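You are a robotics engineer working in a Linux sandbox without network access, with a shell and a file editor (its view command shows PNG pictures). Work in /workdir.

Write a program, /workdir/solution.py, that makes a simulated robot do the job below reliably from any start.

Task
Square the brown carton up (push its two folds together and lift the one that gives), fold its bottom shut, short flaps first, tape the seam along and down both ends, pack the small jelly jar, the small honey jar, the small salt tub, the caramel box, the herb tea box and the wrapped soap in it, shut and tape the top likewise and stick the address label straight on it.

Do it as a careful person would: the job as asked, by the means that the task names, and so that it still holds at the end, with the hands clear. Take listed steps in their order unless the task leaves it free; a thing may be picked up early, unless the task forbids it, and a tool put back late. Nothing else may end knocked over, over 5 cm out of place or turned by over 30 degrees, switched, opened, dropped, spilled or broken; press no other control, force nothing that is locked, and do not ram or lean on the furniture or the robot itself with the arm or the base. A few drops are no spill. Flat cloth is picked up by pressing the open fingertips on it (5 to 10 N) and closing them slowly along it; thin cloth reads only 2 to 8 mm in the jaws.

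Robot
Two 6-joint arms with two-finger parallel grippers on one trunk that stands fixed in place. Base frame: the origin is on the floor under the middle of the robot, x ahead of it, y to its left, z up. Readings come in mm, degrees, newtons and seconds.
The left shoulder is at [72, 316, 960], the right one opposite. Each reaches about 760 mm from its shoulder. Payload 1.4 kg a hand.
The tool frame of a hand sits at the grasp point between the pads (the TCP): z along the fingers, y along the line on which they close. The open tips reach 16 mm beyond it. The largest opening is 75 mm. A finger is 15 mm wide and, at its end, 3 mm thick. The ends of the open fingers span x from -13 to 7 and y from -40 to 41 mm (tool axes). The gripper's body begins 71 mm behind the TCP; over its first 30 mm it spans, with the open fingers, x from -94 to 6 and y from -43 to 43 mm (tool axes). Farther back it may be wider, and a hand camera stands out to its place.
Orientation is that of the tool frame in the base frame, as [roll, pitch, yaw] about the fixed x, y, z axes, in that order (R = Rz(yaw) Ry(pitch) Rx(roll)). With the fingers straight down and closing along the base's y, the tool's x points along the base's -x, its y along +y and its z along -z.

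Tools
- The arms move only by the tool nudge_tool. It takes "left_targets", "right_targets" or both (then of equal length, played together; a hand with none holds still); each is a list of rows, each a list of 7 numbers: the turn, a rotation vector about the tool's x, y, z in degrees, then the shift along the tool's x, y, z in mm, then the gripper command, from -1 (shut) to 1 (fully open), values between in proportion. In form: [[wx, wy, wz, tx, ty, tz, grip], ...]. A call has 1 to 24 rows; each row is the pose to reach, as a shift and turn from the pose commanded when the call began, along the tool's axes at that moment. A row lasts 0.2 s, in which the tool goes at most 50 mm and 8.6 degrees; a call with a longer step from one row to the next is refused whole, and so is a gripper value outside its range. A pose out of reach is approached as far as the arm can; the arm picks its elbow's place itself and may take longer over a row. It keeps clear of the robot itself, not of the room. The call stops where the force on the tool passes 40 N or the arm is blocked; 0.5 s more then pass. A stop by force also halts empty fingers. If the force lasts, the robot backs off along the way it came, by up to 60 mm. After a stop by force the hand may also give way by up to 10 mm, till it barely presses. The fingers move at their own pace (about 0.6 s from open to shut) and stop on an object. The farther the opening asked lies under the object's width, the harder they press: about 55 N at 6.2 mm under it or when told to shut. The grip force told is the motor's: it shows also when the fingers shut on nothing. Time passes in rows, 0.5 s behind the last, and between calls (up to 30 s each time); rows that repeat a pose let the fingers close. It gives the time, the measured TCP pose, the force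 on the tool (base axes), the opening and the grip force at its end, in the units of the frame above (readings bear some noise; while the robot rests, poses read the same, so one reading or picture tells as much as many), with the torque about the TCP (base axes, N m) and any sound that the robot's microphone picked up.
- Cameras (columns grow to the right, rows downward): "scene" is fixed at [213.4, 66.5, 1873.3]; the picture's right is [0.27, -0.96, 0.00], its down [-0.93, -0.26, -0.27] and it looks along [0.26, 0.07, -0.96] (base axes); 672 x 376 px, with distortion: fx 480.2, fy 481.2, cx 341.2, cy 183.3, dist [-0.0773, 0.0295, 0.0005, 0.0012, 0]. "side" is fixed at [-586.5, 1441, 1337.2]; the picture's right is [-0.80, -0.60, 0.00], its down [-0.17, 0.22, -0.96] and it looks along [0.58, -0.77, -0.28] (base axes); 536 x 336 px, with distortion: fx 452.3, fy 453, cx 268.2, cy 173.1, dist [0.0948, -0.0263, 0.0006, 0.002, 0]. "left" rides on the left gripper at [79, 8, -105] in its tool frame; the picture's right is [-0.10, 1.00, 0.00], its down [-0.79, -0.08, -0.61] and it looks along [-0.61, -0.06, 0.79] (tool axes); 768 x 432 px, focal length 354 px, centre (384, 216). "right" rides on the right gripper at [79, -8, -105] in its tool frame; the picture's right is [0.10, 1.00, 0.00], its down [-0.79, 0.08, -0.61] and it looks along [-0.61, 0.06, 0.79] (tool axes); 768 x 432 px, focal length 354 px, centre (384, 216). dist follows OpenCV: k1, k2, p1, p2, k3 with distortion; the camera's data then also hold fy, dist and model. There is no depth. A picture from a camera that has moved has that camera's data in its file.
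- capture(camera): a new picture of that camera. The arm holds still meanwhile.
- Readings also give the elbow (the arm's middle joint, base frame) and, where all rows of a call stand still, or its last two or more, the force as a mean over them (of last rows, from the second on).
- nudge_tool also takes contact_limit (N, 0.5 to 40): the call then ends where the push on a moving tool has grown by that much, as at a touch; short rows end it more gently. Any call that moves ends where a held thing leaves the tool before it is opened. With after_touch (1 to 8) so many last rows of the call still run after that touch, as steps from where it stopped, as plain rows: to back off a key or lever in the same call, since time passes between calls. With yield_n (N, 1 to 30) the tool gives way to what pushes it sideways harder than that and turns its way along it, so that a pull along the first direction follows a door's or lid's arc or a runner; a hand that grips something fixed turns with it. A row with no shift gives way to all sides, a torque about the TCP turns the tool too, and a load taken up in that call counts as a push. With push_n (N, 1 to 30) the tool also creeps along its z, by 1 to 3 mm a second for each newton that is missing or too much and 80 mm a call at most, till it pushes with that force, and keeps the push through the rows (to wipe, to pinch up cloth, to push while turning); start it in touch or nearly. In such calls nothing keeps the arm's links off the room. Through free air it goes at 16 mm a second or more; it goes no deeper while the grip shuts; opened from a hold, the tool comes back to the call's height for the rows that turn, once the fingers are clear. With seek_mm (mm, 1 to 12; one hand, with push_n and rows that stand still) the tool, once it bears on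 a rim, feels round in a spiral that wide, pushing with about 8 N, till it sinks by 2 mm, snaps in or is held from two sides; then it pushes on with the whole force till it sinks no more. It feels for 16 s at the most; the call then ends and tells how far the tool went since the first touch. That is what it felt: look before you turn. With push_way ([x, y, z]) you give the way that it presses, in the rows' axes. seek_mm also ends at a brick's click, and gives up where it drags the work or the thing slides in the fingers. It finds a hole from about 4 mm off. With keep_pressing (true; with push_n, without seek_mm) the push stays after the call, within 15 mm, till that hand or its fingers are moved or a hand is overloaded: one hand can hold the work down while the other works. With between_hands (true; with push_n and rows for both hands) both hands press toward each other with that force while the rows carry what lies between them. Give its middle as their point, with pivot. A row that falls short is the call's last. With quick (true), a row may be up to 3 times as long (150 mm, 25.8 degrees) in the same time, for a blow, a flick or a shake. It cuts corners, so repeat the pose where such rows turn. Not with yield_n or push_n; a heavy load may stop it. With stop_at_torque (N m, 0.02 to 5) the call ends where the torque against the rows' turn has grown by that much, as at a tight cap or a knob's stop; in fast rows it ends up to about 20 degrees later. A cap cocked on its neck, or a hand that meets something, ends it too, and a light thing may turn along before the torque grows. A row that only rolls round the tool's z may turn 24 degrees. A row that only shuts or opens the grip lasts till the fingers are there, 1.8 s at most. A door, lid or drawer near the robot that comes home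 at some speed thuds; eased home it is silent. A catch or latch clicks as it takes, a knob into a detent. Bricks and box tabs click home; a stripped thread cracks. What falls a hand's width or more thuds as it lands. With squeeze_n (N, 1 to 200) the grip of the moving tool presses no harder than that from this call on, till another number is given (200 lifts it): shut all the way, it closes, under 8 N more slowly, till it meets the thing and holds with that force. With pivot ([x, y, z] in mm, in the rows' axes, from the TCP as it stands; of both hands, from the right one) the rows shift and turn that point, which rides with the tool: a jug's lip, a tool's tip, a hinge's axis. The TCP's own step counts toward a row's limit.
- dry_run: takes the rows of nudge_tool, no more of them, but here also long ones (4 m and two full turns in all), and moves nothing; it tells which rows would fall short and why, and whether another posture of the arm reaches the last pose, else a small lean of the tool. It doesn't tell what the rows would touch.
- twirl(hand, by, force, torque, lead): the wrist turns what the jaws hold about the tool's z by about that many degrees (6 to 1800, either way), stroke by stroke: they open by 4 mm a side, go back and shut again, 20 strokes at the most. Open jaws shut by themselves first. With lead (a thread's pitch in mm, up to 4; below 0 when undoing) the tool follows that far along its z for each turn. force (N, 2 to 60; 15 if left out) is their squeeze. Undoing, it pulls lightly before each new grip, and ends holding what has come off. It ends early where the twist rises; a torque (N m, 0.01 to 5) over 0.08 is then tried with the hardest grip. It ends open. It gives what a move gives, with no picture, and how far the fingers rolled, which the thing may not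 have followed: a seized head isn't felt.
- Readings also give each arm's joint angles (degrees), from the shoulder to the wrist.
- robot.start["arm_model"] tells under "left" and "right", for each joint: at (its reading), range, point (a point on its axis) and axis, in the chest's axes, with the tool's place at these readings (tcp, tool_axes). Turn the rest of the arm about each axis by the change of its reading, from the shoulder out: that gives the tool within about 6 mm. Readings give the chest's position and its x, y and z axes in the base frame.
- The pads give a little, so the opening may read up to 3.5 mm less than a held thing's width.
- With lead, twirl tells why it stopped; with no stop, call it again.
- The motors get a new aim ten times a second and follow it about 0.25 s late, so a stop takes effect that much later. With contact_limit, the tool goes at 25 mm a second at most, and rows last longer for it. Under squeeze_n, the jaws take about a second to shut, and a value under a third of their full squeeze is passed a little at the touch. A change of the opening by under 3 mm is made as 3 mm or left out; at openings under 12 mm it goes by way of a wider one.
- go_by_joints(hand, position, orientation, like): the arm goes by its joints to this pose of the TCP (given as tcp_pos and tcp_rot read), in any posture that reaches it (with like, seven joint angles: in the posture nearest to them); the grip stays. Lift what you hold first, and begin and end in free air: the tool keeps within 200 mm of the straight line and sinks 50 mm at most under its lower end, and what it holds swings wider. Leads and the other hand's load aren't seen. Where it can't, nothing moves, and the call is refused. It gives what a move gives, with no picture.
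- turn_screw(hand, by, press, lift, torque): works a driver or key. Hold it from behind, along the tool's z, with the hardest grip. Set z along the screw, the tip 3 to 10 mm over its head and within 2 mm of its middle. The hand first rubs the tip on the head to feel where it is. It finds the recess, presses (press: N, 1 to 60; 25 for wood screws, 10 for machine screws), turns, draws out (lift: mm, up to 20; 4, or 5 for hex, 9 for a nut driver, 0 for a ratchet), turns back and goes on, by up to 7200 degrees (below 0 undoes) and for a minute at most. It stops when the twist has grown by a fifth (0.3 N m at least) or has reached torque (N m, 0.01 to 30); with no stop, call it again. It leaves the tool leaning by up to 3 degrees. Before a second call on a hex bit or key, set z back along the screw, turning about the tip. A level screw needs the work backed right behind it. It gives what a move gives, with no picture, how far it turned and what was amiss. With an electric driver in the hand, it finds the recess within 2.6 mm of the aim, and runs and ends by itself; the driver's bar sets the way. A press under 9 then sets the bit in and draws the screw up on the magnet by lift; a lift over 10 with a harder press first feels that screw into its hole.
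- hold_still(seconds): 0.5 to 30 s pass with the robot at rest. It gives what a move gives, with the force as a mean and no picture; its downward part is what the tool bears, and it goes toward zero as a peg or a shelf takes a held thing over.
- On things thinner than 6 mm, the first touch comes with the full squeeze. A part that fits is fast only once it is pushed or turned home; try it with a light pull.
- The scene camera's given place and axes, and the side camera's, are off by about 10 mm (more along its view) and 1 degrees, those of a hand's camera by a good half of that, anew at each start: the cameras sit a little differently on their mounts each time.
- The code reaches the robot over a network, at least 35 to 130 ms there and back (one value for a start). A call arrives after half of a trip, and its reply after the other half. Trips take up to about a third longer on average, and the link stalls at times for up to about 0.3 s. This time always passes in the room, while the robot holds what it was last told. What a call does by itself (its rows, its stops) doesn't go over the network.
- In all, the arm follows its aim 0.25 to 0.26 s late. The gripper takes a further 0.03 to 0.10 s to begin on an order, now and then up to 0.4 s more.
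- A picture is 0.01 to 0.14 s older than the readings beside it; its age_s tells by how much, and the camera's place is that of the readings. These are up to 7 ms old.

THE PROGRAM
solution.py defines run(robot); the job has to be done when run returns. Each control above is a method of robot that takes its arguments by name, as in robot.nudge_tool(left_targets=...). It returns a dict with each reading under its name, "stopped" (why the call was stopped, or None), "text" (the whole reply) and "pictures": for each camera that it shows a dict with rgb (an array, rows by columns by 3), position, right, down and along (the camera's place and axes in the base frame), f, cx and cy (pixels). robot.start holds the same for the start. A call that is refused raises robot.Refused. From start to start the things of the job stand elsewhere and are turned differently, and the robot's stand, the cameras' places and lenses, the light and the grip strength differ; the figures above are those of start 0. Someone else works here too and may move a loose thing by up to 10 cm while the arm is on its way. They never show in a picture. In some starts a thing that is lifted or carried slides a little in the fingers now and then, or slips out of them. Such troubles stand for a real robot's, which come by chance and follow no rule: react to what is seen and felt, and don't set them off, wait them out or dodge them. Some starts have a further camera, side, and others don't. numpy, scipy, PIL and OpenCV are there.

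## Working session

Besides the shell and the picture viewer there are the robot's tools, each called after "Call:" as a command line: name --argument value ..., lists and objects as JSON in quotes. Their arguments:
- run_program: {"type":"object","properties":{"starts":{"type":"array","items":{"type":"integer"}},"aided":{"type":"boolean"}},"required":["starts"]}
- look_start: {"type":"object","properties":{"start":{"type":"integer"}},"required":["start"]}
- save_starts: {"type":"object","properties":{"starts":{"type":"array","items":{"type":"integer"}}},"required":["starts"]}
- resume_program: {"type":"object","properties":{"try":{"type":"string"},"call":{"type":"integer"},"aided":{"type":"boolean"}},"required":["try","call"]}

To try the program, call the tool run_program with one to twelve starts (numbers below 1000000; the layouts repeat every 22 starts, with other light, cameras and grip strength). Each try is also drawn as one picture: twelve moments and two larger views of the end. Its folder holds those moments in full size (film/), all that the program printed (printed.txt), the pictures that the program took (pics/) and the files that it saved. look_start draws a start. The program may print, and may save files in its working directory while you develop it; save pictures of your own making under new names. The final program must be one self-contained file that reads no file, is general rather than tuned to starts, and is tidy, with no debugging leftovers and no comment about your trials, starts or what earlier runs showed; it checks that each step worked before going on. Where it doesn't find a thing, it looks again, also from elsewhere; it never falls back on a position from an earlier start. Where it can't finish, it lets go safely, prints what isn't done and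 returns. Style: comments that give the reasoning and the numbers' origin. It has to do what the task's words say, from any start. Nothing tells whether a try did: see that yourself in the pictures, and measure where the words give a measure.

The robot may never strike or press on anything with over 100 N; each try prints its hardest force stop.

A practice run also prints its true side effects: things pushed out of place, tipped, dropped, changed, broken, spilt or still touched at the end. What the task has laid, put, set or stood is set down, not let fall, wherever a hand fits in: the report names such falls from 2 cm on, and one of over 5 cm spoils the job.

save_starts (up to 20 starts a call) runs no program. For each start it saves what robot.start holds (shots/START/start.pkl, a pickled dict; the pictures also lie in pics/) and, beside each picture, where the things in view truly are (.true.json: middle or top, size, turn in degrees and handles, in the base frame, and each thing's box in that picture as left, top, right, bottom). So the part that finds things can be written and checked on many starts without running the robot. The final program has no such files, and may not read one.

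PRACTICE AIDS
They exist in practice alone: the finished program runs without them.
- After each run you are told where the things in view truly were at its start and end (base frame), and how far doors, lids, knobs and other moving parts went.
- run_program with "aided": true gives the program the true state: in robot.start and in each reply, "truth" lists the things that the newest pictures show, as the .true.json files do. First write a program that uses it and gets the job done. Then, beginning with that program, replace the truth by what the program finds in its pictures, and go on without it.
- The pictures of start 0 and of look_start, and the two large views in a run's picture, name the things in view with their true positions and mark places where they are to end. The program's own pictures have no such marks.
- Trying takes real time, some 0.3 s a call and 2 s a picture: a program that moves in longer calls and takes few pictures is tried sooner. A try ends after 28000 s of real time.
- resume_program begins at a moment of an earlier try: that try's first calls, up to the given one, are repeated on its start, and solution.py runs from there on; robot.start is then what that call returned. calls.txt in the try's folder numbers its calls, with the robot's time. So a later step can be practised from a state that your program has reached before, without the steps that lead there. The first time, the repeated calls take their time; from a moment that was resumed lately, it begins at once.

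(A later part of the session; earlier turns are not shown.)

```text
truly, at the start (base frame, mm): brown carton middle [544.0, 194.0, 722.0], turned -102.0 degrees; small jelly jar middle [590.0, 434.0, 751.0], turned 161.0 degrees; brown carton inside top [500.0, 203.0, 798.0], turned -102.0 degrees; small honey jar middle [643.0, 581.0, 751.0], turned 26.0 degrees; small salt tub middle [486.0, 562.0, 750.0], turned 170.0 degrees; caramel box middle [494.0, -109.0, 750.0], turned 178.0 degrees; herb tea box middle [486.0, -194.0, 752.0], turned -64.0 degrees; wrapped soap middle [491.0, -340.0, 737.0], turned 48.0 degrees; address label middle [747.0, 434.0, 795.0], turned -96.0 degrees; brown carton left bottom flap middle [468.0, 245.0, 728.0], turned to 0.0 degrees (shut 90.0, open 0.0); brown carton front bottom flap middle [457.0, 212.0, 722.0], turned to 0.0 degrees (shut 90.0, open 0.0); brown carton left wall middle [551.0, 228.0, 728.0], turned to 2.0 degrees (shut 90.0, open 0.0); brown carton back bottom flap middle [427.0, 65.0, 731.0], turned to 0.0 degrees (shut 90.0, open 0.0); brown carton right bottom flap middle [423.0, 30.0, 724.0], turned to -0.0 degrees (shut 90.0, open 0.0); brown carton back wall middle [514.0, 47.0, 731.0], turned to 178.0 degrees (shut 90.0, open 0.0); red tape gun middle [700.0, -235.0, 749.0], turned 46.0 degrees
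truly, at the end (base frame, mm): brown carton middle [520.0, -148.0, 833.0], turned 59.0 degrees; small jelly jar middle [590.0, 434.0, 751.0], turned 161.0 degrees; brown carton inside top [597.0, -105.0, 837.0], turned 59.0 degrees; small honey jar middle [643.0, 581.0, 751.0], turned 26.0 degrees; small salt tub middle [486.0, 562.0, 750.0], turned 170.0 degrees; caramel box middle [440.0, -386.0, 750.0], turned 178.0 degrees; herb tea box middle [455.0, -461.0, 752.0], turned -64.0 degrees; wrapped soap middle [491.0, -340.0, 737.0], turned 48.0 degrees; address label middle [747.0, 434.0, 795.0], turned -96.0 degrees; brown carton front top flap middle [444.0, -102.0, 833.0], turned to 0.1 degrees (shut 90.0, open 0.0); brown carton left top flap middle [484.0, -43.0, 945.0], turned to 0.6 degrees (shut 90.0, open 0.0); brown carton left wall middle [557.0, -86.0, 945.0], turned to 87.4 degrees (shut 90.0, open 0.0); brown carton left bottom flap middle [597.0, -110.0, 907.0], turned to 89.9 degrees (shut 90.0, open 0.0); brown carton front bottom flap middle [583.0, -141.0, 835.0], turned to 90.2 degrees (shut 90.0, open 0.0); brown carton back top flap middle [522.0, 29.0, 834.0], turned to 1.1 degrees (shut 90.0, open 0.0); brown carton right top flap middle [489.0, -34.0, 723.0], turned to 1.3 degrees (shut 90.0, open 0.0)
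truly, parts that move: brown carton left bottom flap turns from 90 (shut) to 0 (open) degrees: 0 at the start, -3.9 to 102.3 on the way, 89.9 at the end; brown carton front bottom flap turns from 90 (shut) to 0 (open) degrees: 0 at the start, 0 to 90.3 on the way, 90.2 at the end; brown carton left wall turns from 90 (shut) to 0 (open) degrees: 2 at the start, 2 to 135 on the way, 87.4 at the end; brown carton back bottom flap turns from 90 (shut) to 0 (open) degrees: 0 at the start, -1.4 to 90.3 on the way, 90.2 at the end; brown carton right bottom flap turns from 90 (shut) to 0 (open) degrees: -0 at the start, -0 to 121.3 on the way, 89.9 at the end; brown carton back wall turns from 90 (shut) to 0 (open) degrees: 178 at the start, 45 to 178 on the way, 92.6 at the end; brown carton right wall turns from 90 (shut) to 0 (open) degrees: 2 at the start, 2 to 135 on the way, 87.4 at the end; brown carton left top flap turns from 90 (shut) to 0 (open) degrees: 0 at the start, 0 to 0.7 on the way, 0.6 at the end
FAILED turn Failed('the carton could not be pushed into place')

start 8: the program ran to its end; ended at 752 s after 543 calls; force stops 0; side effects: none; picture: runs/102_start8/film.png
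truly, at the start (base frame, mm): brown carton middle [430.0, 125.0, 722.0], turned -61.0 degrees; small jelly jar middle [352.0, 292.0, 751.0], turned 175.0 degrees; brown carton inside top [390.0, 104.0, 798.0], turned -61.0 degrees; small honey jar middle [559.0, 305.0, 751.0], turned 135.0 degrees; small salt tub middle [415.0, 390.0, 750.0], turned -33.0 degrees; caramel box middle [382.0, -146.0, 750.0], turned 130.0 degrees; herb tea box middle [357.0, -278.0, 752.0], turned 31.0 degrees; wrapped soap middle [398.0, -442.0, 737.0], turned 177.0 degrees; address label middle [578.0, 424.0, 795.0], turned -72.0 degrees; brown carton front bottom flap middle [352.0, 83.0, 722.0], turned to 0.0 degrees (shut 90.0, open 0.0); brown carton back bottom flap middle [423.0, -49.0, 731.0], turned to 0.0 degrees (shut 90.0, open 0.0); brown carton left bottom flap middle [338.0, 115.0, 728.0], turned to 0.0 degrees (shut 90.0, open 0.0); brown carton left wall middle [413.0, 156.0, 728.0], turned to 2.0 degrees (shut 90.0, open 0.0); brown carton back wall middle [501.0, -6.0, 731.0], turned to 178.0 degrees (shut 90.0, open 0.0); brown carton left top flap middle [487.0, 197.0, 728.0], turned to 0.0 degrees (shut 90.0, open 0.0); brown carton front top flap middle [507.0, 168.0, 722.0], turned to 0.0 degrees (shut 90.0, open 0.0)
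truly, at the end (base frame, mm): brown carton middle [420.0, -32.0, 846.0], turned -42.0 degrees; small jelly jar middle [352.0, 292.0, 751.0], turned 175.0 degrees; brown carton inside top [471.0, 24.0, 891.0], turned -42.0 degrees; small honey jar middle [559.0, 305.0, 751.0], turned 135.0 degrees; small salt tub middle [415.0, 390.0, 750.0], turned -33.0 degrees; caramel box middle [334.0, -502.0, 750.0], turned 130.0 degrees; herb tea box middle [489.0, -505.0, 752.0], turned 31.0 degrees; wrapped soap middle [398.0, -442.0, 737.0], turned 177.0 degrees; address label middle [578.0, 424.0, 795.0], turned -72.0 degrees; brown carton left wall middle [390.0, 98.0, 846.0], turned to 87.8 degrees (shut 90.0, open 0.0); brown carton left bottom flap middle [418.0, 71.0, 894.0], turned to 88.6 degrees (shut 90.0, open 0.0); brown carton front bottom flap middle [440.0, -10.0, 921.0], turned to 51.2 degrees (shut 90.0, open 0.0); brown carton back bottom flap middle [524.0, 75.0, 935.0], turned to 6.0 degrees (shut 90.0, open 0.0); brown carton left top flap middle [391.0, 97.0, 762.0], turned to 0.9 degrees (shut 90.0, open 0.0); brown carton back wall middle [527.0, 78.0, 846.0], turned to 92.2 degrees (shut 90.0, open 0.0); brown carton right bottom flap middle [529.0, -26.0, 896.0], turned to 85.4 degrees (shut 90.0, open 0.0)
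truly, parts that move: brown carton front bottom flap turns from 90 (shut) to 0 (open) degrees: 0 at the start, -1.4 to 90.3 on the way, 51.2 at the end; brown carton back bottom flap turns from 90 (shut) to 0 (open) degrees: 0 at the start, -5.3 to 55.8 on the way, 6 at the end; brown carton left bottom flap turns from 90 (shut) to 0 (open) degrees: 0 at the start, -3.7 to 112.7 on the way, 88.6 at the end; brown carton left wall turns from 90 (shut) to 0 (open) degrees: 2 at the start, 2 to 135 on the way, 87.8 at the end; brown carton back wall turns from 90 (shut) to 0 (open) degrees: 178 at the start, 45 to 178 on the way, 92.2 at the end; brown carton left top flap turns from 90 (shut) to 0 (open) degrees: 0 at the start, 0 to 1 on the way, 0.9 at the end; brown carton front top flap turns from 90 (shut) to 0 (open) degrees: 0 at the start, 0 to 1.4 on the way, 0.8 at the end; brown carton right bottom flap turns from 90 (shut) to 0 (open) degrees: -0 at the start, -0.1 to 114.9 on the way, 85.4 at the end
FAILED seal Failed('the tape does not cover the seam and its ends')

start 10: the program ran to its end; ended at 546 s after 408 calls; force stops 0; side effects: none; picture: runs/102_start10/film.png
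truly, at the start (base frame, mm): small jelly jar middle [508.0, 632.0, 751.0], turned -177.0 degrees; brown carton inside top [440.0, 225.0, 798.0], turned -90.0 degrees; small honey jar middle [442.0, 427.0, 751.0], turned -118.0 degrees; small salt tub middle [437.0, 659.0, 750.0], turned 89.0 degrees; caramel box middle [340.0, -223.0, 750.0], turned -92.0 degrees; herb tea box middle [360.0, -93.0, 752.0], turned -134.0 degrees; wrapped soap middle [357.0, -330.0, 737.0], turned -131.0 degrees; address label middle [555.0, 485.0, 795.0], turned -90.0 degrees; brown carton back bottom flap middle [396.0, 75.0, 731.0], turned to 0.0 degrees (shut 90.0, open 0.0); brown carton right bottom flap middle [400.0, 40.0, 724.0], turned to -0.0 degrees (shut 90.0, open 0.0); brown carton back wall middle [485.0, 75.0, 731.0], turned to 178.0 degrees (shut 90.0, open 0.0); brown carton front bottom flap middle [396.0, 225.0, 722.0], turned to 0.0 degrees (shut 90.0, open 0.0); brown carton left bottom flap middle [400.0, 260.0, 728.0], turned to 0.0 degrees (shut 90.0, open 0.0); brown carton back top flap middle [574.0, 75.0, 731.0], turned to 0.0 degrees (shut 90.0, open 0.0); brown carton left wall middle [485.0, 260.0, 728.0], turned to 2.0 degrees (shut 90.0, open 0.0); red tape gun middle [599.0, -191.0, 749.0], turned 45.0 degrees
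truly, at the end (base frame, mm): brown carton middle [503.0, -132.0, 833.0], turned 55.0 degrees; small jelly jar middle [508.0, 632.0, 751.0], turned -177.0 degrees; brown carton inside top [584.0, -94.0, 837.0], turned 55.0 degrees; small honey jar middle [442.0, 427.0, 751.0], turned -118.0 degrees; small salt tub middle [437.0, 659.0, 750.0], turned 89.0 degrees; caramel box middle [415.0, -417.0, 750.0], turned -92.0 degrees; herb tea box middle [478.0, -343.0, 752.0], turned -134.0 degrees; wrapped soap middle [357.0, -330.0, 737.0], turned -131.0 degrees; address label middle [555.0, 485.0, 795.0], turned -90.0 degrees; brown carton left top flap middle [475.0, -24.0, 945.0], turned to 0.3 degrees (shut 90.0, open 0.0); brown carton front top flap middle [431.0, -80.0, 833.0], turned to 0.6 degrees (shut 90.0, open 0.0); brown carton left wall middle [545.0, -73.0, 945.0], turned to 87.5 degrees (shut 90.0, open 0.0); brown carton back top flap middle [518.0, 45.0, 834.0], turned to 1.3 degrees (shut 90.0, open 0.0); brown carton left bottom flap middle [583.0, -99.0, 907.0], turned to 89.9 degrees (shut 90.0, open 0.0); brown carton front bottom flap middle [567.0, -129.0, 835.0], turned to 90.2 degrees (shut 90.0, open 0.0); brown carton back wall middle [591.0, -6.0, 834.0], turned to 92.5 degrees (shut 90.0, open 0.0)
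truly, parts that move: brown carton back bottom flap turns from 90 (shut) to 0 (open) degrees: 0 at the start, -1.4 to 90.3 on the way, 90.3 at the end; brown carton right bottom flap turns from 90 (shut) to 0 (open) degrees: -0 at the start, -0 to 122.9 on the way, 90 at the end; brown carton back wall turns from 90 (shut) to 0 (open) degrees: 178 at the start, 45 to 178 on the way, 92.5 at the end; brown carton front bottom flap turns from 90 (shut) to 0 (open) degrees: 0 at the start, -1.3 to 90.3 on the way, 90.2 at the end; brown carton left bottom flap turns from 90 (shut) to 0 (open) degrees: 0 at the start, -5.2 to 103.4 on the way, 89.9 at the end; brown carton back top flap turns from 90 (shut) to 0 (open) degrees: 0 at the start, 0 to 1.4 on the way, 1.3 at the end; brown carton left wall turns from 90 (shut) to 0 (open) degrees: 2 at the start, 2 to 135 on the way, 87.5 at the end; brown carton left top flap turns from 90 (shut) to 0 (open) degrees: 0 at the start, 0 to 0.3 on the way, 0.3 at the end
FAILED turn Failed('the right hand cannot reach [377. -31. 953.]')

start 11: the program ran to its end; ended at 855 s after 646 calls; force stops 0; side effects: none; picture: runs/102_start11/film.png
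truly, at the start (base frame, mm): brown carton middle [553.0, 82.0, 722.0], turned -100.0 degrees; small jelly jar middle [503.0, 304.0, 751.0], turned -26.0 degrees; brown carton inside top [509.0, 89.0, 798.0], turned -100.0 degrees; small honey jar middle [534.0, 448.0, 751.0], turned -176.0 degrees; small salt tub middle [443.0, 480.0, 750.0], turned 1.0 degrees; caramel box middle [431.0, -258.0, 750.0], turned 178.0 degrees; herb tea box middle [385.0, -334.0, 752.0], turned 78.0 degrees; wrapped soap middle [442.0, -435.0, 737.0], turned 12.0 degrees; address label middle [657.0, 318.0, 795.0], turned -59.0 degrees; brown carton back bottom flap middle [439.0, -51.0, 731.0], turned to 0.0 degrees (shut 90.0, open 0.0); brown carton back wall middle [527.0, -66.0, 731.0], turned to 178.0 degrees (shut 90.0, open 0.0); brown carton front bottom flap middle [465.0, 97.0, 722.0], turned to 0.0 degrees (shut 90.0, open 0.0); brown carton left bottom flap middle [475.0, 131.0, 728.0], turned to 0.0 degrees (shut 90.0, open 0.0); brown carton back top flap middle [614.0, -81.0, 731.0], turned to 0.0 degrees (shut 90.0, open 0.0); brown carton left wall middle [559.0, 116.0, 728.0], turned to 2.0 degrees (shut 90.0, open 0.0); brown carton front top flap middle [640.0, 66.0, 722.0], turned to 0.0 degrees (shut 90.0, open 0.0)
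truly, at the end (base frame, mm): brown carton middle [457.0, -112.0, 772.0], turned 146.0 degrees; small jelly jar middle [581.0, -47.0, 758.0], turned 160.0 degrees; brown carton inside top [500.0, -49.0, 728.0], turned 146.0 degrees; small honey jar middle [472.0, 19.0, 758.0], turned -57.0 degrees; small salt tub middle [534.0, -12.0, 753.0], turned -4.0 degrees; caramel box middle [424.0, -48.0, 757.0], turned -127.0 degrees; herb tea box middle [537.0, -119.0, 759.0], turned 142.0 degrees; address label middle [657.0, 318.0, 795.0], turned -59.0 degrees; red tape gun middle [630.0, -355.0, 749.0], turned 53.0 degrees; brown carton right top flap middle [438.0, -6.0, 821.0], turned to 87.8 degrees (shut 90.0, open 0.0); brown carton left wall middle [591.0, -111.0, 772.0], turned to 88.6 degrees (shut 90.0, open 0.0); brown carton right wall middle [406.0, 15.0, 772.0], turned to 88.6 degrees (shut 90.0, open 0.0); brown carton left top flap middle [559.0, -90.0, 820.0], turned to 88.1 degrees (shut 90.0, open 0.0); brown carton left bottom flap middle [559.0, -90.0, 725.0], turned to 89.7 degrees (shut 90.0, open 0.0); brown carton back top flap middle [525.0, -7.0, 849.0], turned to 47.3 degrees (shut 90.0, open 0.0); brown carton front top flap middle [474.0, -87.0, 847.0], turned to 52.1 degrees (shut 90.0, open 0.0)
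truly, parts that move: brown carton back bottom flap turns from 90 (shut) to 0 (open) degrees: 0 at the start, -1.4 to 90.3 on the way, 90 at the end; brown carton back wall turns from 90 (shut) to 0 (open) degrees: 178 at the start, 45 to 178 on the way, 91.4 at the end; brown carton front bottom flap turns from 90 (shut) to 0 (open) degrees: 0 at the start, -0.2 to 90.3 on the way, 90 at the end; brown carton left bottom flap turns from 90 (shut) to 0 (open) degrees: 0 at the start, -4.5 to 113.9 on the way, 89.7 at the end; brown carton back top flap turns from 90 (shut) to 0 (open) degrees: 0 at the start, -2.5 to 90.3 on the way, 47.3 at the end; brown carton left wall turns from 90 (shut) to 0 (open) degrees: 2 at the start, 2 to 135 on the way, 88.6 at the end; brown carton front top flap turns from 90 (shut) to 0 (open) degrees: 0 at the start, -2.2 to 90.3 on the way, 52.1 at the end; brown carton right bottom flap turns from 90 (shut) to 0 (open) degrees: -0 at the start, -0 to 120.3 on the way, 89.8 at the end
FAILED seal2 Failed('the tape gun could not be picked up')

start 12: the program ran to its end; ended at 340 s after 279 calls; force stops 0; side effects: parcel front bottom is still touched; picture: runs/102_start12/film.png
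truly, at the start (base frame, mm): brown carton middle [344.0, 114.0, 722.0], turned -86.0 degrees; small jelly jar middle [409.0, 344.0, 751.0], turned 69.0 degrees; brown carton inside top [300.0, 112.0, 798.0], turned -86.0 degrees; small honey jar middle [318.0, 343.0, 751.0], turned -179.0 degrees; small salt tub middle [325.0, 498.0, 750.0], turned -127.0 degrees; caramel box middle [338.0, -197.0, 750.0], turned 148.0 degrees; herb tea box middle [325.0, -322.0, 752.0], turned 38.0 degrees; wrapped soap middle [316.0, -418.0, 737.0], turned 86.0 degrees; address label middle [634.0, 353.0, 795.0], turned -98.0 degrees; brown carton back bottom flap middle [265.0, -41.0, 731.0], turned to 0.0 degrees (shut 90.0, open 0.0); brown carton back wall middle [354.0, -35.0, 731.0], turned to 178.0 degrees (shut 90.0, open 0.0); brown carton left wall middle [342.0, 149.0, 728.0], turned to 2.0 degrees (shut 90.0, open 0.0); brown carton left bottom flap middle [257.0, 144.0, 728.0], turned to 0.0 degrees (shut 90.0, open 0.0); brown carton front bottom flap middle [256.0, 109.0, 722.0], turned to 0.0 degrees (shut 90.0, open 0.0); brown carton back top flap middle [442.0, -30.0, 731.0], turned to 0.0 degrees (shut 90.0, open 0.0); brown carton left top flap middle [427.0, 155.0, 728.0], turned to 0.0 degrees (shut 90.0, open 0.0)
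truly, at the end (base frame, mm): brown carton middle [474.0, -172.0, 846.0], turned -27.0 degrees; small jelly jar middle [409.0, 344.0, 751.0], turned 69.0 degrees; brown carton inside top [509.0, -103.0, 891.0], turned -27.0 degrees; small honey jar middle [318.0, 343.0, 751.0], turned -179.0 degrees; small salt tub middle [325.0, 498.0, 750.0], turned -127.0 degrees; caramel box middle [396.0, -511.0, 750.0], turned 179.0 degrees; herb tea box middle [325.0, -322.0, 752.0], turned 38.0 degrees; wrapped soap middle [316.0, -418.0, 737.0], turned 86.0 degrees; address label middle [634.0, 353.0, 795.0], turned -98.0 degrees; brown carton left wall middle [409.0, -52.0, 846.0], turned to 89.8 degrees (shut 90.0, open 0.0); brown carton left bottom flap middle [443.0, -70.0, 895.0], turned to 87.3 degrees (shut 90.0, open 0.0); brown carton left top flap middle [410.0, -53.0, 762.0], turned to 0.4 degrees (shut 90.0, open 0.0); brown carton front bottom flap middle [488.0, -145.0, 920.0], turned to 52.5 degrees (shut 90.0, open 0.0); brown carton back bottom flap middle [531.0, -60.0, 923.0], turned to 47.9 degrees (shut 90.0, open 0.0); brown carton back wall middle [544.0, -35.0, 846.0], turned to 90.2 degrees (shut 90.0, open 0.0); brown carton front top flap middle [474.0, -171.0, 758.0], turned to 0.7 degrees (shut 90.0, open 0.0)
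truly, parts that move: brown carton back bottom flap turns from 90 (shut) to 0 (open) degrees: 0 at the start, -4.4 to 90.3 on the way, 47.9 at the end; brown carton back wall turns from 90 (shut) to 0 (open) degrees: 178 at the start, 45 to 178 on the way, 90.2 at the end; brown carton left wall turns from 90 (shut) to 0 (open) degrees: 2 at the start, 2 to 135 on the way, 89.8 at the end; brown carton left bottom flap turns from 90 (shut) to 0 (open) degrees: 0 at the start, -5.3 to 111.7 on the way, 87.3 at the end; brown carton front bottom flap turns from 90 (shut) to 0 (open) degrees: 0 at the start, -1 to 90.3 on the way, 52.5 at the end; brown carton back top flap turns from 90 (shut) to 0 (open) degrees: 0 at the start, -0.3 to 0.6 on the way, 0.6 at the end; brown carton left top flap turns from 90 (shut) to 0 (open) degrees: 0 at the start, 0 to 0.4 on the way, 0.4 at the end; brown carton front top flap turns from 90 (shut) to 0 (open) degrees: 0 at the start, 0 to 7.9 on the way, 0.7 at the end
FAILED long Failed('the carton is not to be seen')

start 13: the program ran to its end; ended at 286 s after 223 calls; force stops 0; side effects: none; picture: runs/102_start13/film.png
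truly, at the start (base frame, mm): brown carton middle [458.0, 78.0, 722.0], turned -99.0 degrees; small jelly jar middle [520.0, 467.0, 751.0], turned 168.0 degrees; brown carton inside top [414.0, 84.0, 798.0], turned -99.0 degrees; small honey jar middle [360.0, 385.0, 751.0], turned 32.0 degrees; small salt tub middle [430.0, 295.0, 750.0], turned -96.0 degrees; caramel box middle [397.0, -253.0, 750.0], turned -8.0 degrees; herb tea box middle [379.0, -349.0, 752.0], turned -65.0 degrees; wrapped soap middle [381.0, -507.0, 737.0], turned -6.0 degrees; address label middle [585.0, 334.0, 795.0], turned -88.0 degrees; brown carton back bottom flap middle [348.0, -57.0, 731.0], turned to 0.0 degrees (shut 90.0, open 0.0); brown carton back wall middle [436.0, -71.0, 731.0], turned to 178.0 degrees (shut 90.0, open 0.0); brown carton left bottom flap middle [380.0, 125.0, 728.0], turned to 0.0 degrees (shut 90.0, open 0.0); brown carton front bottom flap middle [371.0, 91.0, 722.0], turned to 0.0 degrees (shut 90.0, open 0.0); brown carton left wall middle [464.0, 112.0, 728.0], turned to 2.0 degrees (shut 90.0, open 0.0); brown carton back top flap middle [524.0, -84.0, 731.0], turned to 0.0 degrees (shut 90.0, open 0.0); brown carton left top flap middle [548.0, 100.0, 728.0], turned to 0.0 degrees (shut 90.0, open 0.0)
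truly, at the end (base frame, mm): brown carton middle [480.0, -135.0, 846.0], turned -31.0 degrees; small jelly jar middle [520.0, 467.0, 751.0], turned 168.0 degrees; brown carton inside top [520.0, -69.0, 891.0], turned -31.0 degrees; small honey jar middle [360.0, 385.0, 751.0], turned 32.0 degrees; small salt tub middle [399.0, 510.0, 750.0], turned -93.0 degrees; caramel box middle [457.0, -319.0, 750.0], turned -6.0 degrees; herb tea box middle [379.0, -349.0, 752.0], turned -65.0 degrees; wrapped soap middle [381.0, -507.0, 737.0], turned -6.0 degrees; address label middle [585.0, 334.0, 795.0], turned -88.0 degrees; brown carton front bottom flap middle [481.0, -134.0, 935.0], turned to 1.3 degrees (shut 90.0, open 0.0); brown carton left bottom flap middle [429.0, -14.0, 931.0], turned to -0.7 degrees (shut 90.0, open 0.0); brown carton left wall middle [429.0, -15.0, 846.0], turned to 84.8 degrees (shut 90.0, open 0.0); brown carton front top flap middle [480.0, -134.0, 758.0], turned to 0.2 degrees (shut 90.0, open 0.0); brown carton right bottom flap middle [598.0, -114.0, 919.0], turned to 46.9 degrees (shut 90.0, open 0.0); brown carton left top flap middle [430.0, -15.0, 762.0], turned to 1.0 degrees (shut 90.0, open 0.0); brown carton back bottom flap middle [571.0, -9.0, 935.0], turned to -2.0 degrees (shut 90.0, open 0.0)
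truly, parts that move: brown carton back bottom flap turns from 90 (shut) to 0 (open) degrees: 0 at the start, -13.1 to 0.1 on the way, -2 at the end; brown carton back wall turns from 90 (shut) to 0 (open) degrees: 178 at the start, 45 to 178 on the way, 95.2 at the end; brown carton left bottom flap turns from 90 (shut) to 0 (open) degrees: 0 at the start, -9.2 to 15.1 on the way, -0.7 at the end; brown carton front bottom flap turns from 90 (shut) to 0 (open) degrees: 0 at the start, 0 to 2.5 on the way, 1.3 at the end; brown carton left wall turns from 90 (shut) to 0 (open) degrees: 2 at the start, 2 to 135 on the way, 84.8 at the end; brown carton back top flap turns from 90 (shut) to 0 (open) degrees: 0 at the start, 0 to 0 on the way, -0 at the end; brown carton left top flap turns from 90 (shut) to 0 (open) degrees: 0 at the start, 0 to 1 on the way, 1 at the end; brown carton right bottom flap turns from 90 (shut) to 0 (open) degrees: -0 at the start, -0 to 112.2 on the way, 46.9 at the end
FAILED fold Failed('the left hand cannot reach [427.  11. 994.]')
```

```bash
cd /workdir; ls; wc -l src/*.py; cat dev/l1.sh; cat dev/sm.sh; ls -d tries/* 2>/dev/null | tail -15
```

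```text
build.py
chk.py
dev
mont.py
pics
runs
shots
solution.py
src
start0
v
   212 src/a_geom.py
   333 src/b_arm.py
   308 src/c_see.py
   315 src/d_things.py
   157 src/e_survey.py
   128 src/f_carry.py
   331 src/g_open.py
   317 src/h_fold.py
   348 src/i_tape.py
    75 src/j_turn.py
   130 src/k_pack.py
   101 src/l_label.py
    57 src/z_run.py
  2812 total
#!/bin/bash
# l1.sh run start from-pattern [to-pattern]
sed -n "/${3:-.}/,/${4:-^ZZZ}/p" /workdir/runs/${1}_start${2}/log.txt | sed -E 's/\[ +/[/g; s/ +/ /g; s/\. / /g; s/\.\]/]/g; s/ sc [0-9.]+//; s/ err None//; s/ cpu [0-9.]+//; s/ c \[[^;]*;//; s/ tilt None//; s/<[a-z_]+//; s/ [a-z]+=0\b//g; s/ [a-z]+=-0\b//g; s/^(#[0-9]+) t[0-9]+/\1/' | cut -c1-170
#!/bin/bash
# summary of a run: last stage, failure, oddities
for f in /workdir/runs/${1}*/log.txt; do d=$(dirname $f); echo "== $(basename $d) $(grep CKPT $f | tail -1 | cut -d' ' -f2,4,6) $(grep FAILED $f | cut -c1-150)"; grep -E '^ *(tape [0-9]|label [TF]|!)' $f | sed -E 's/ +/ /g' | cut -c1-100 | head -${2:-6}; done
```

```bash
cd /workdir; cat src/h_fold.py
```

```text
# =====================================================================================
# Folding the four flaps that are on top. The empty carton slides at under 1 N, so one hand
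# always takes up what the other pushes. Flaps spring back to about 0.6 of how far they went,
# which is why each is held until the next one lies over it.
# =====================================================================================
TORQUE = {'a': 0.27, 'n': 0.4}  # N m that bend a short and a long flap


def crease(carton, key):
    """The middle of a flap's crease, the way out of the carton there, and the way along the crease."""
    middle, half, axes = carton.panels(carton.x)[0][FLAPS.index(key)]
    run, up, out = axes.T
    return middle + up * half[1] - out * CARD / 2, out, run


def on_flap(carton, key, angle, radius, over=4, along=0):
    hinge, out, run = crease(carton, key)
    return hinge + radius * (Z * cosd(angle) - out * sind(angle)) + over * (out * cosd(angle) + Z * sind(angle)) + along * run


def slope(out, R):
    """How far the hand's outline leans over a flap that it pushes inward, from the vertical."""
    roots = grid((-80, 2), (-26, 26), [-66]) @ R.T
    return np.degrees(np.arctan2(-roots @ out, roots[:, 2]).max())


def plough(carton, key, R, angle, along=0):
    """The fingertip's place and push with which the hand's outline holds a flap's edge at this angle."""
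    out = crease(carton, key)[1]
    lean = max(slope(out, R), angle)
    radius = FLAP * cosd(lean - angle) if lean > angle else FLAP - 17
    return (on_flap(carton, key, angle, FLAP, along=along) - 17 * (Z * cosd(lean) - out * sind(lean)),
            -(out * cosd(lean) + Z * sind(lean)) * TORQUE[key[0]] * 1000 / radius)


def astride(carton, lean, twist=0):
    """Tool axes that close across the left long flap, which is bent in by `twist`, with the tips leant ahead."""
    _, out, run = crease(carton, 'n+')
    return frame((out * sind(twist) - Z * cosd(twist)) * cosd(lean) + run * sind(lean), out * cosd(twist) + Z * sind(twist))


def inner_tip(gap):
    return TIP - Y * (max(gap, 4) / 2 + 1.5)


def lift(bot, *arms, height=90):
    plans = {}
    for arm in arms:
        p, R = arm.aim
        plans[arm] = arm.plan([(p + Z * height, arm.reaching(R, p + Z * height), None, 0 * X)], step=30)
    bot.play(plans)


def pusher(arm, carton, key, along, tilt, az, camera):
    """Tool axes, given against the seam's heading, for a push from over this flap's edge to where it lies flat."""
    return arm.reaching(leaning(tilt, carton.x[2] + az, carton.x[2] + camera), on_flap(carton, key, 0, 95, 22, along),
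                        on_flap(carton, key, 90, 57, 0, along), point=TIP)


def press_down(bot, heights):
    """The hands bear on harder until their points, which are aimed lower, are down: {arm: (point, height)}.

    Tells whether they press there, give or take the 7 mm by which an arm's place is in doubt.
    """
    for _ in range(4):
        if any(arm.at(point)[2] > height for arm, (point, height) in heights.items()):
            bot.play({arm: arm.steer((None,) * 4, point) for arm, (point, _) in heights.items()})
    return all(arm.at(point)[2] <= height + 7 and arm.felt(point)[2] < -2 for arm, (point, height) in heights.items())


def far_pusher(bot):
    return pusher(bot.right, bot.carton, 'a+', 0, 40, 55, -96)


def fold_far(bot):
    """The right hand ploughs the far flap in while the left one holds the near flap.

    The flap's corner rubs on a long flap until it has wedged the walls square. In the empty
    carton it is overbent, so that it rests low enough to keep them so.
    """
    L, R, carton = bot.left, bot.right, bot.carton
    deepest = 118 if carton.state == 'on flaps' else 104
    for _ in range(3):
        hover(bot, carton, lambda: {R: (on_flap(carton, 'a+', 0, 120, 35), far_pusher(bot))}, -1, TIP)
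        A = R.aim[1]
        bot.move(R, plough(carton, 'a+', A, -12)[0] + Z * 3, A, point=TIP, step=25)
        bot.creep(R, [(p, None, None, f * min(0.8, 0.3 + angle / 30)) for angle in np.linspace(0, deepest, 10)
                      for p, f in [plough(carton, 'a+', A, angle)]],
                  answer=lambda push: L.plan([(None, None, None, -0.7 * push * LEVEL)], rows=1))
        down = press_down(bot, {R: (TIP, carton.top[2] - 6)})
        bot.play({R: R.plan([(plough(carton, 'a+', A, 70)[0] + Z * 5, None, None, 0 * X), (hook(carton, A)[0] + Z * 30,)],
                            TIP, rows=2), L: L.plan([(None, None, None, 0 * X)], rows=3)})
        if down:
            return carton.expect(far=0.6 * deepest - 8)
    raise Failed('the far flap did not fold')


def hook(carton, R):
    """The right fingertip's place and push as a backstop over the far crease."""
    hinge, out, _ = crease(carton, 'a+')
    lean = slope(out, R)
    return hinge + 3 * out + 2 * Z - 20 * (Z * cosd(lean) - out * sind(lean)), -3 * (out + Z * np.tan(np.radians(lean)))


def heel(gap):
    """The corner with which the left hand's inner finger, leaning, bears on the near flap."""
    return inner_tip(gap) + 7 * X


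def sweep_end(carton):
    """The left hand's pose 15 mm beyond the farthest that it reaches in folding."""
    (hinge, out, run), R = crease(carton, 'a-'), astride(carton, 15)
    return hinge - out * 57 + run * 14 + Z * 46 - R @ inner_tip(75), R


def bend_near(bot):
    """The left hand stands astride the left long flap and sweeps the near flap down with its inner finger.

    The hand is nearly upright, because one that leans into its push ducks and jams. The right hand is the backstop.
    """
    L, R, carton = bot.left, bot.right, bot.carton
    hinge, out, run = crease(carton, 'a-')
    hinge, tip, A = hinge + 14 * run, inner_tip(75), far_pusher(bot)
    stop, hold = hook(carton, A)
    bot.play({L: L.plan([(hinge + out * 20 + Z * 100, astride(carton, 15), 1)], tip, by_joints=True),
              R: R.plan([(stop + Z * 30, A)], TIP)})
    bot.play({L: L.plan([(hinge + out * 14 + Z * 56,)], tip, rows=3), R: R.plan([(stop, None, None, 0.2 * hold)], TIP, rows=3)})
    # Inward and up from the crease (mm), push inward and down (N):
    steps = ((0, 56, 2, 0), (14, 55, 3.3, 0), (30, 51, 3.5, .8), (42, 44, 3.3, 1.8), (50, 33, 3, 3), (55, 20, 2, 4),
             (57, 8, 1, 4.6), (57, 1, 0, 4.8))
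    bot.creep(L, [(hinge - out * d + Z * h, None, None, -out * level - Z * down) for d, h, level, down in steps], tip,
              answer=lambda push: R.plan([(None, None, None, hold * np.clip(-push @ out / 3.3, 0.2, 1.5))], TIP, rows=1))
    press_down(bot, {L: (tip, hinge[2] + 7)})
    st(bot)
    bot.play({L: L.plan([(hinge - out * 52 + Z * 27, None, None, 0 * X), (hinge - out * 34 + Z * 52,)], tip, rows=2),
              R: R.plan([(stop + Z * 30, None, None, 0 * X), (on_flap(carton, 'a+', 40, 60, 6),)], TIP, rows=2)})
    carton.expect(near=50)


def on_near(carton, angle, across):
    """The heel's place on the near flap: so near the crease that the palm stays behind the end of the long flap."""
    return on_flap(carton, 'a-', angle, 31, along=across)


def press_short(bot):
    """Presses both bent short flaps flat, and tells whether they lie so. A fingertip doesn't slide on the card,
    it drags the carton along: hence each follows its flap's arc.
    """
    L, R, carton = bot.left, bot.right, bot.carton
    bot.move(L, on_near(carton, 10, 40) + Z * 10, astride(carton, 46), opening(60), point=heel(60))
    glance(bot, None, L, R)
    hinge, out, _ = crease(carton, 'a-')
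    bot.play({L: L.plan([(on_near(carton, 35, 47), astride(carton, 46, 4), opening(52))], heel(52), rows=2),
              R: R.plan([(on_flap(carton, 'a+', 45, 60, 6),)], TIP, rows=2)})
    for angle in (57, 70, 81, 90, 97, 97):
        push = -(out * cosd(angle) + Z * sind(angle)) * min(7.5, (angle - 50) / 5.5)
        bot.play({L: L.steer((on_near(carton, angle, 47), None, None, push), heel(52)),
                  R: R.steer((on_flap(carton, 'a+', angle, 60), None, None, -4 * Z * (angle > 70)))})
    down = press_down(bot, {L: (heel(52), hinge[2] + 4), R: (TIP, hinge[2] + 3)})
    st(bot)
    return down


HELD = 48  # the left long flap's angle in the hand; from there on it keeps the short flaps under the right one


def twist_left(bot):
    """The left hand shuts on the left long flap and twists it in, until it keeps the short ones down by itself."""
    L, R, carton = bot.left, bot.right, bot.carton
    bot.creep(L, [(on_near(carton, 97, 55), astride(carton, 46, 8), opening(40), None)], heel(40), rows=2)
    push, rows = Z * L.pushing[2], []
    for gap, across, twist in ((33, 58, 16), (27, 61, 24), (20, 65, 32), (13, 68, 41), (7, 70, 49), (0, 70, 57)):
        rows += L.plan([(on_near(carton, 97, across), astride(carton, 46, twist), opening(gap), push)], heel(gap), rows=1)
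    bot.play({L: rows})
    lift(bot, R)
    bot.move(L, on_near(carton, 97, 70), astride(carton, 46, HELD), point=heel(0))
    st(bot)
    return 1 < L.gap < 12


def long_pusher(bot, arm):
    """This hand's long flap, where along it the hand pushes, and the tool axes that leave the other hand room."""
    key, along, *axes = ('n+', -52, 50, 8, -160) if arm is bot.left else ('n-', 40, 28, 70, -150)
    return key, along, pusher(arm, bot.carton, key, along, *axes)


def bend_long(bot, arm, start):
    """Ploughs this hand's long flap flat from the angle at which it stands, and keeps it pressed."""
    carton, (key, along, A) = bot.carton, long_pusher(bot, arm)
    bot.go(arm, plough(carton, key, A, start, along)[0] + Z * 35 + crease(carton, key)[1] * 8, A, -1, point=TIP)
    bot.creep(arm, [(p, None, None, f * np.clip((angle - start + 8) / 30, 0, 0.8)) for angle in np.linspace(start - 10, 92, 7)
                    for p, f in [plough(carton, key, A, angle, along)]])
    bot.move(arm, force=-10 * Z, rows=2)
    st(bot)


def sweep_right(bot):
    """Folds the right long flap against the left hand's hold on the other one. Tells whether it went down."""
    L, R, carton = bot.left, bot.right, bot.carton
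    key, along, _ = long_pusher(bot, R)
    A = pusher(R, carton, key, along, 24, 13, -132)  # not leaning into the push
    bot.go(R, plough(carton, key, A, 0, along)[0] + Z * 35 + crease(carton, key)[1] * 12, A, -1, point=TIP)
    glance(bot, None, R)
    (hinge, out, run), placed = crease(carton, key), carton.x.copy()
    grip, axes, held, B = L.at(heel(0)), L.pose()[1], L.aim[0] + L.aim[1] @ heel(0), L.aim[1]
    bot.move(R, hinge + run * along + out * 18 + Z * 60, point=TIP, step=25)
    # Inward and up from the crease (mm), push inward and down (N), and the left flap's angle, which has to make way:
    for d, h, level, down, twist in ((-8, 60, 2, 1, HELD), (3, 59, 4.5, 2.5, HELD), (14, 57, 5.5, 3.5, 41), (28, 51, 6, 4, 33),
                                     (41, 42, 5.5, 5, 33), (50, 30, 4.5, 6.5, 33), (55, 17, 3, 7.5, 33), (57, 6, 1.5, 9, 33),
                                     (57, 2, 0, 12, 33)):
        turn = rotvec(L.pose()[1] @ axes.T)[2]  # the carton goes with the hand that holds it
        carton.x[:3] = (L.at(heel(0)) + rot(Z, turn) @ (placed[:3] - grip)) * LEVEL + Z * (placed[2] + turn)
        hinge, out, run = crease(carton, key)
        rows = R.steer((hinge + run * along - out * d + Z * h, None, None, -out * level - Z * down), most=16)
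        # The left hand answers as if it reached to where the push is: that takes up its torque too.
        C, reach = rot(toward(placed[2]), twist - HELD) @ B, R.at(TIP) - held
        bot.play({R: rows, L: L.plan([(held + reach, C, None, -0.85 * rows[-1][2][0] * LEVEL - 2 * Z)], heel(0) + reach @ C, rows=1)})
        if norm(R.pose()[0] - R.aim[0]) > 36:
            break
    st(bot)
    if R.at(TIP)[2] < carton.top[2] + 16:
        return True
    bot.move_both((held, rot(toward(placed[2]), 9) @ B, None, -4 * Z), (R.at(heel(0)) + out * 30 + Z * 30, None, None, 0 * X),
                  point=heel(0), rows=5)
    bot.move(L, held, B, point=heel(0))
    return False


def fold_long(bot):
    L, R, carton = bot.left, bot.right, bot.carton
    if not any(sweep_right(bot) for _ in range(3)):
        raise Failed('the right long flap did not fold')
    carton.expect(right=92, left=30)
    bot.move(R, R.at(TIP), long_pusher(bot, R)[2], force=-10 * Z, point=TIP)
    bot.move(L, *L.pose(), force=0 * X, rows=3)
    bot.move(L, grip=opening(25))
    bot.move(L, L.aim[0] - L.aim[1][:, 2] * 70)
    bend_long(bot, L, 28)
    lift(bot, L, R)


def astray(carton, place):
    return norm((carton.x[:3] - place) * V(1, 1, 5))


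def shove(bot, place, within=22):
    """Pushes the folded carton to its place with a fingertip, each time on the spot of wall that lies farthest out."""
    carton = bot.carton
    spots = V(*[(along, side * HALF, carton.placed(carton.x)[0][2] - TABLE - 12) for along in (-80, 80) for side in (-1, 1)])
    spots = np.r_[spots, spots[:2] * Z + V(-X, X) * (LONG / 2 + CARD)]

    def best_push(p, inward, depth):
        Rs = V(*[leaning(tilt, heading(inward) + az, camera) for tilt in (-15, 5, 30, 45, 60) for az in range(-60, 61, 30)
                 for camera in range(0, 360, 30)])
        there = bot.obstacles(carton) + Carton(np.r_[carton.x[:2] + inward[:2] * depth, carton.x[2:]], carton.state).blocks()
        merits = V(*[np.minimum(bot.rate(arm, (p - inward * 20 - Rs @ TIP)[:, None], Rs[:, None], 0, bot.obstacles()),
                                bot.rate(arm, (p + inward * depth - Rs @ TIP)[:, None], Rs[:, None], 0, there, 10) + 10)
                     for arm in bot.arms])
        i, j = np.unravel_index(merits.argmax(), merits.shape)
        return depth + 5 * min(0, merits[i, j] - 22), bot.arms[i], Rs[j], p, inward, depth

    for _ in range(10):
        if astray(carton, place) < within:
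            return
        ps, inwards = local(carton.x, spots), V(Y, -Y, Y, -Y, X, -X) @ rot(Z, carton.x[2]).T
        depths = ((local(place, spots) - ps) * inwards).sum(1)
        depths *= min(1, 50 / depths.max())
        merit, arm, R, p, inward, depth = max((best_push(*push) for push in zip(ps, inwards, depths) if push[2] > 0),
                                              key=lambda push: push[0])
        if merit < -30:
            break
        bot.go(arm, p - inward * 20, R, -1, point=TIP)
        bot.creep(arm, [(p + inward * d, None, None, 0 * X) for d in (*np.arange(0, depth, 12), depth, depth)], most=7)
        bot.move(arm, p + inward * (depth - 20), force=0 * X, point=TIP, rows=3)
        carton.x[:2] += inward[:2] * depth / 2
        watch(bot, arm)
        follow(bot, carton, None, *bot.arms)
    if astray(carton, place) > within + 18:
        raise Failed('the carton could not be pushed into place')


def fold_short(bot):
    """Begins with the near flap in the left hand, and ends with the left long flap there."""
    L, R, carton = bot.left, bot.right, bot.carton
    fold_far(bot)
    bot.move(L, grip=0)
    lift(bot, L, height=50)
    glance(bot, None, L, R)
    for _ in range(3):
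        bend_near(bot)
        if press_short(bot) and twist_left(bot):
            return carton.expect(left=HELD, far=86, near=90)
        bot.move(L, L.at(0 * X), astride(carton, 46), opening(50), 0 * X)
        bot.move(L, L.aim[0] - L.aim[1][:, 2] * 60)
        lift(bot, L, R, height=70)
        follow(bot, carton, None, L, R)
    raise Failed('the short flaps did not fold')


def check_fold(bot):
    """Let go, folded long flaps rest at about 50 degrees. One that stands steeper is bent again."""
    for _ in range(3):
        x, state = bot.carton.x[:4], bot.carton.state
        recognise(bot, *(Carton(np.r_[x, 88, 88, angles], state) for angles in ((51, 51), (51, 10), (20, 51))), sure=1)
        angles = dict(zip(bot.arms, bot.carton.x[6:]))
        if min(angles.values()) > 35:
            return
        for arm in sorted(angles, key=angles.get, reverse=True):
            bend_long(bot, arm, angles[arm])
        lift(bot, *bot.arms)
    raise Failed('the long flaps did not fold')


def fold(bot):
    fold_short(bot)
    fold_long(bot)
    check_fold(bot)
```

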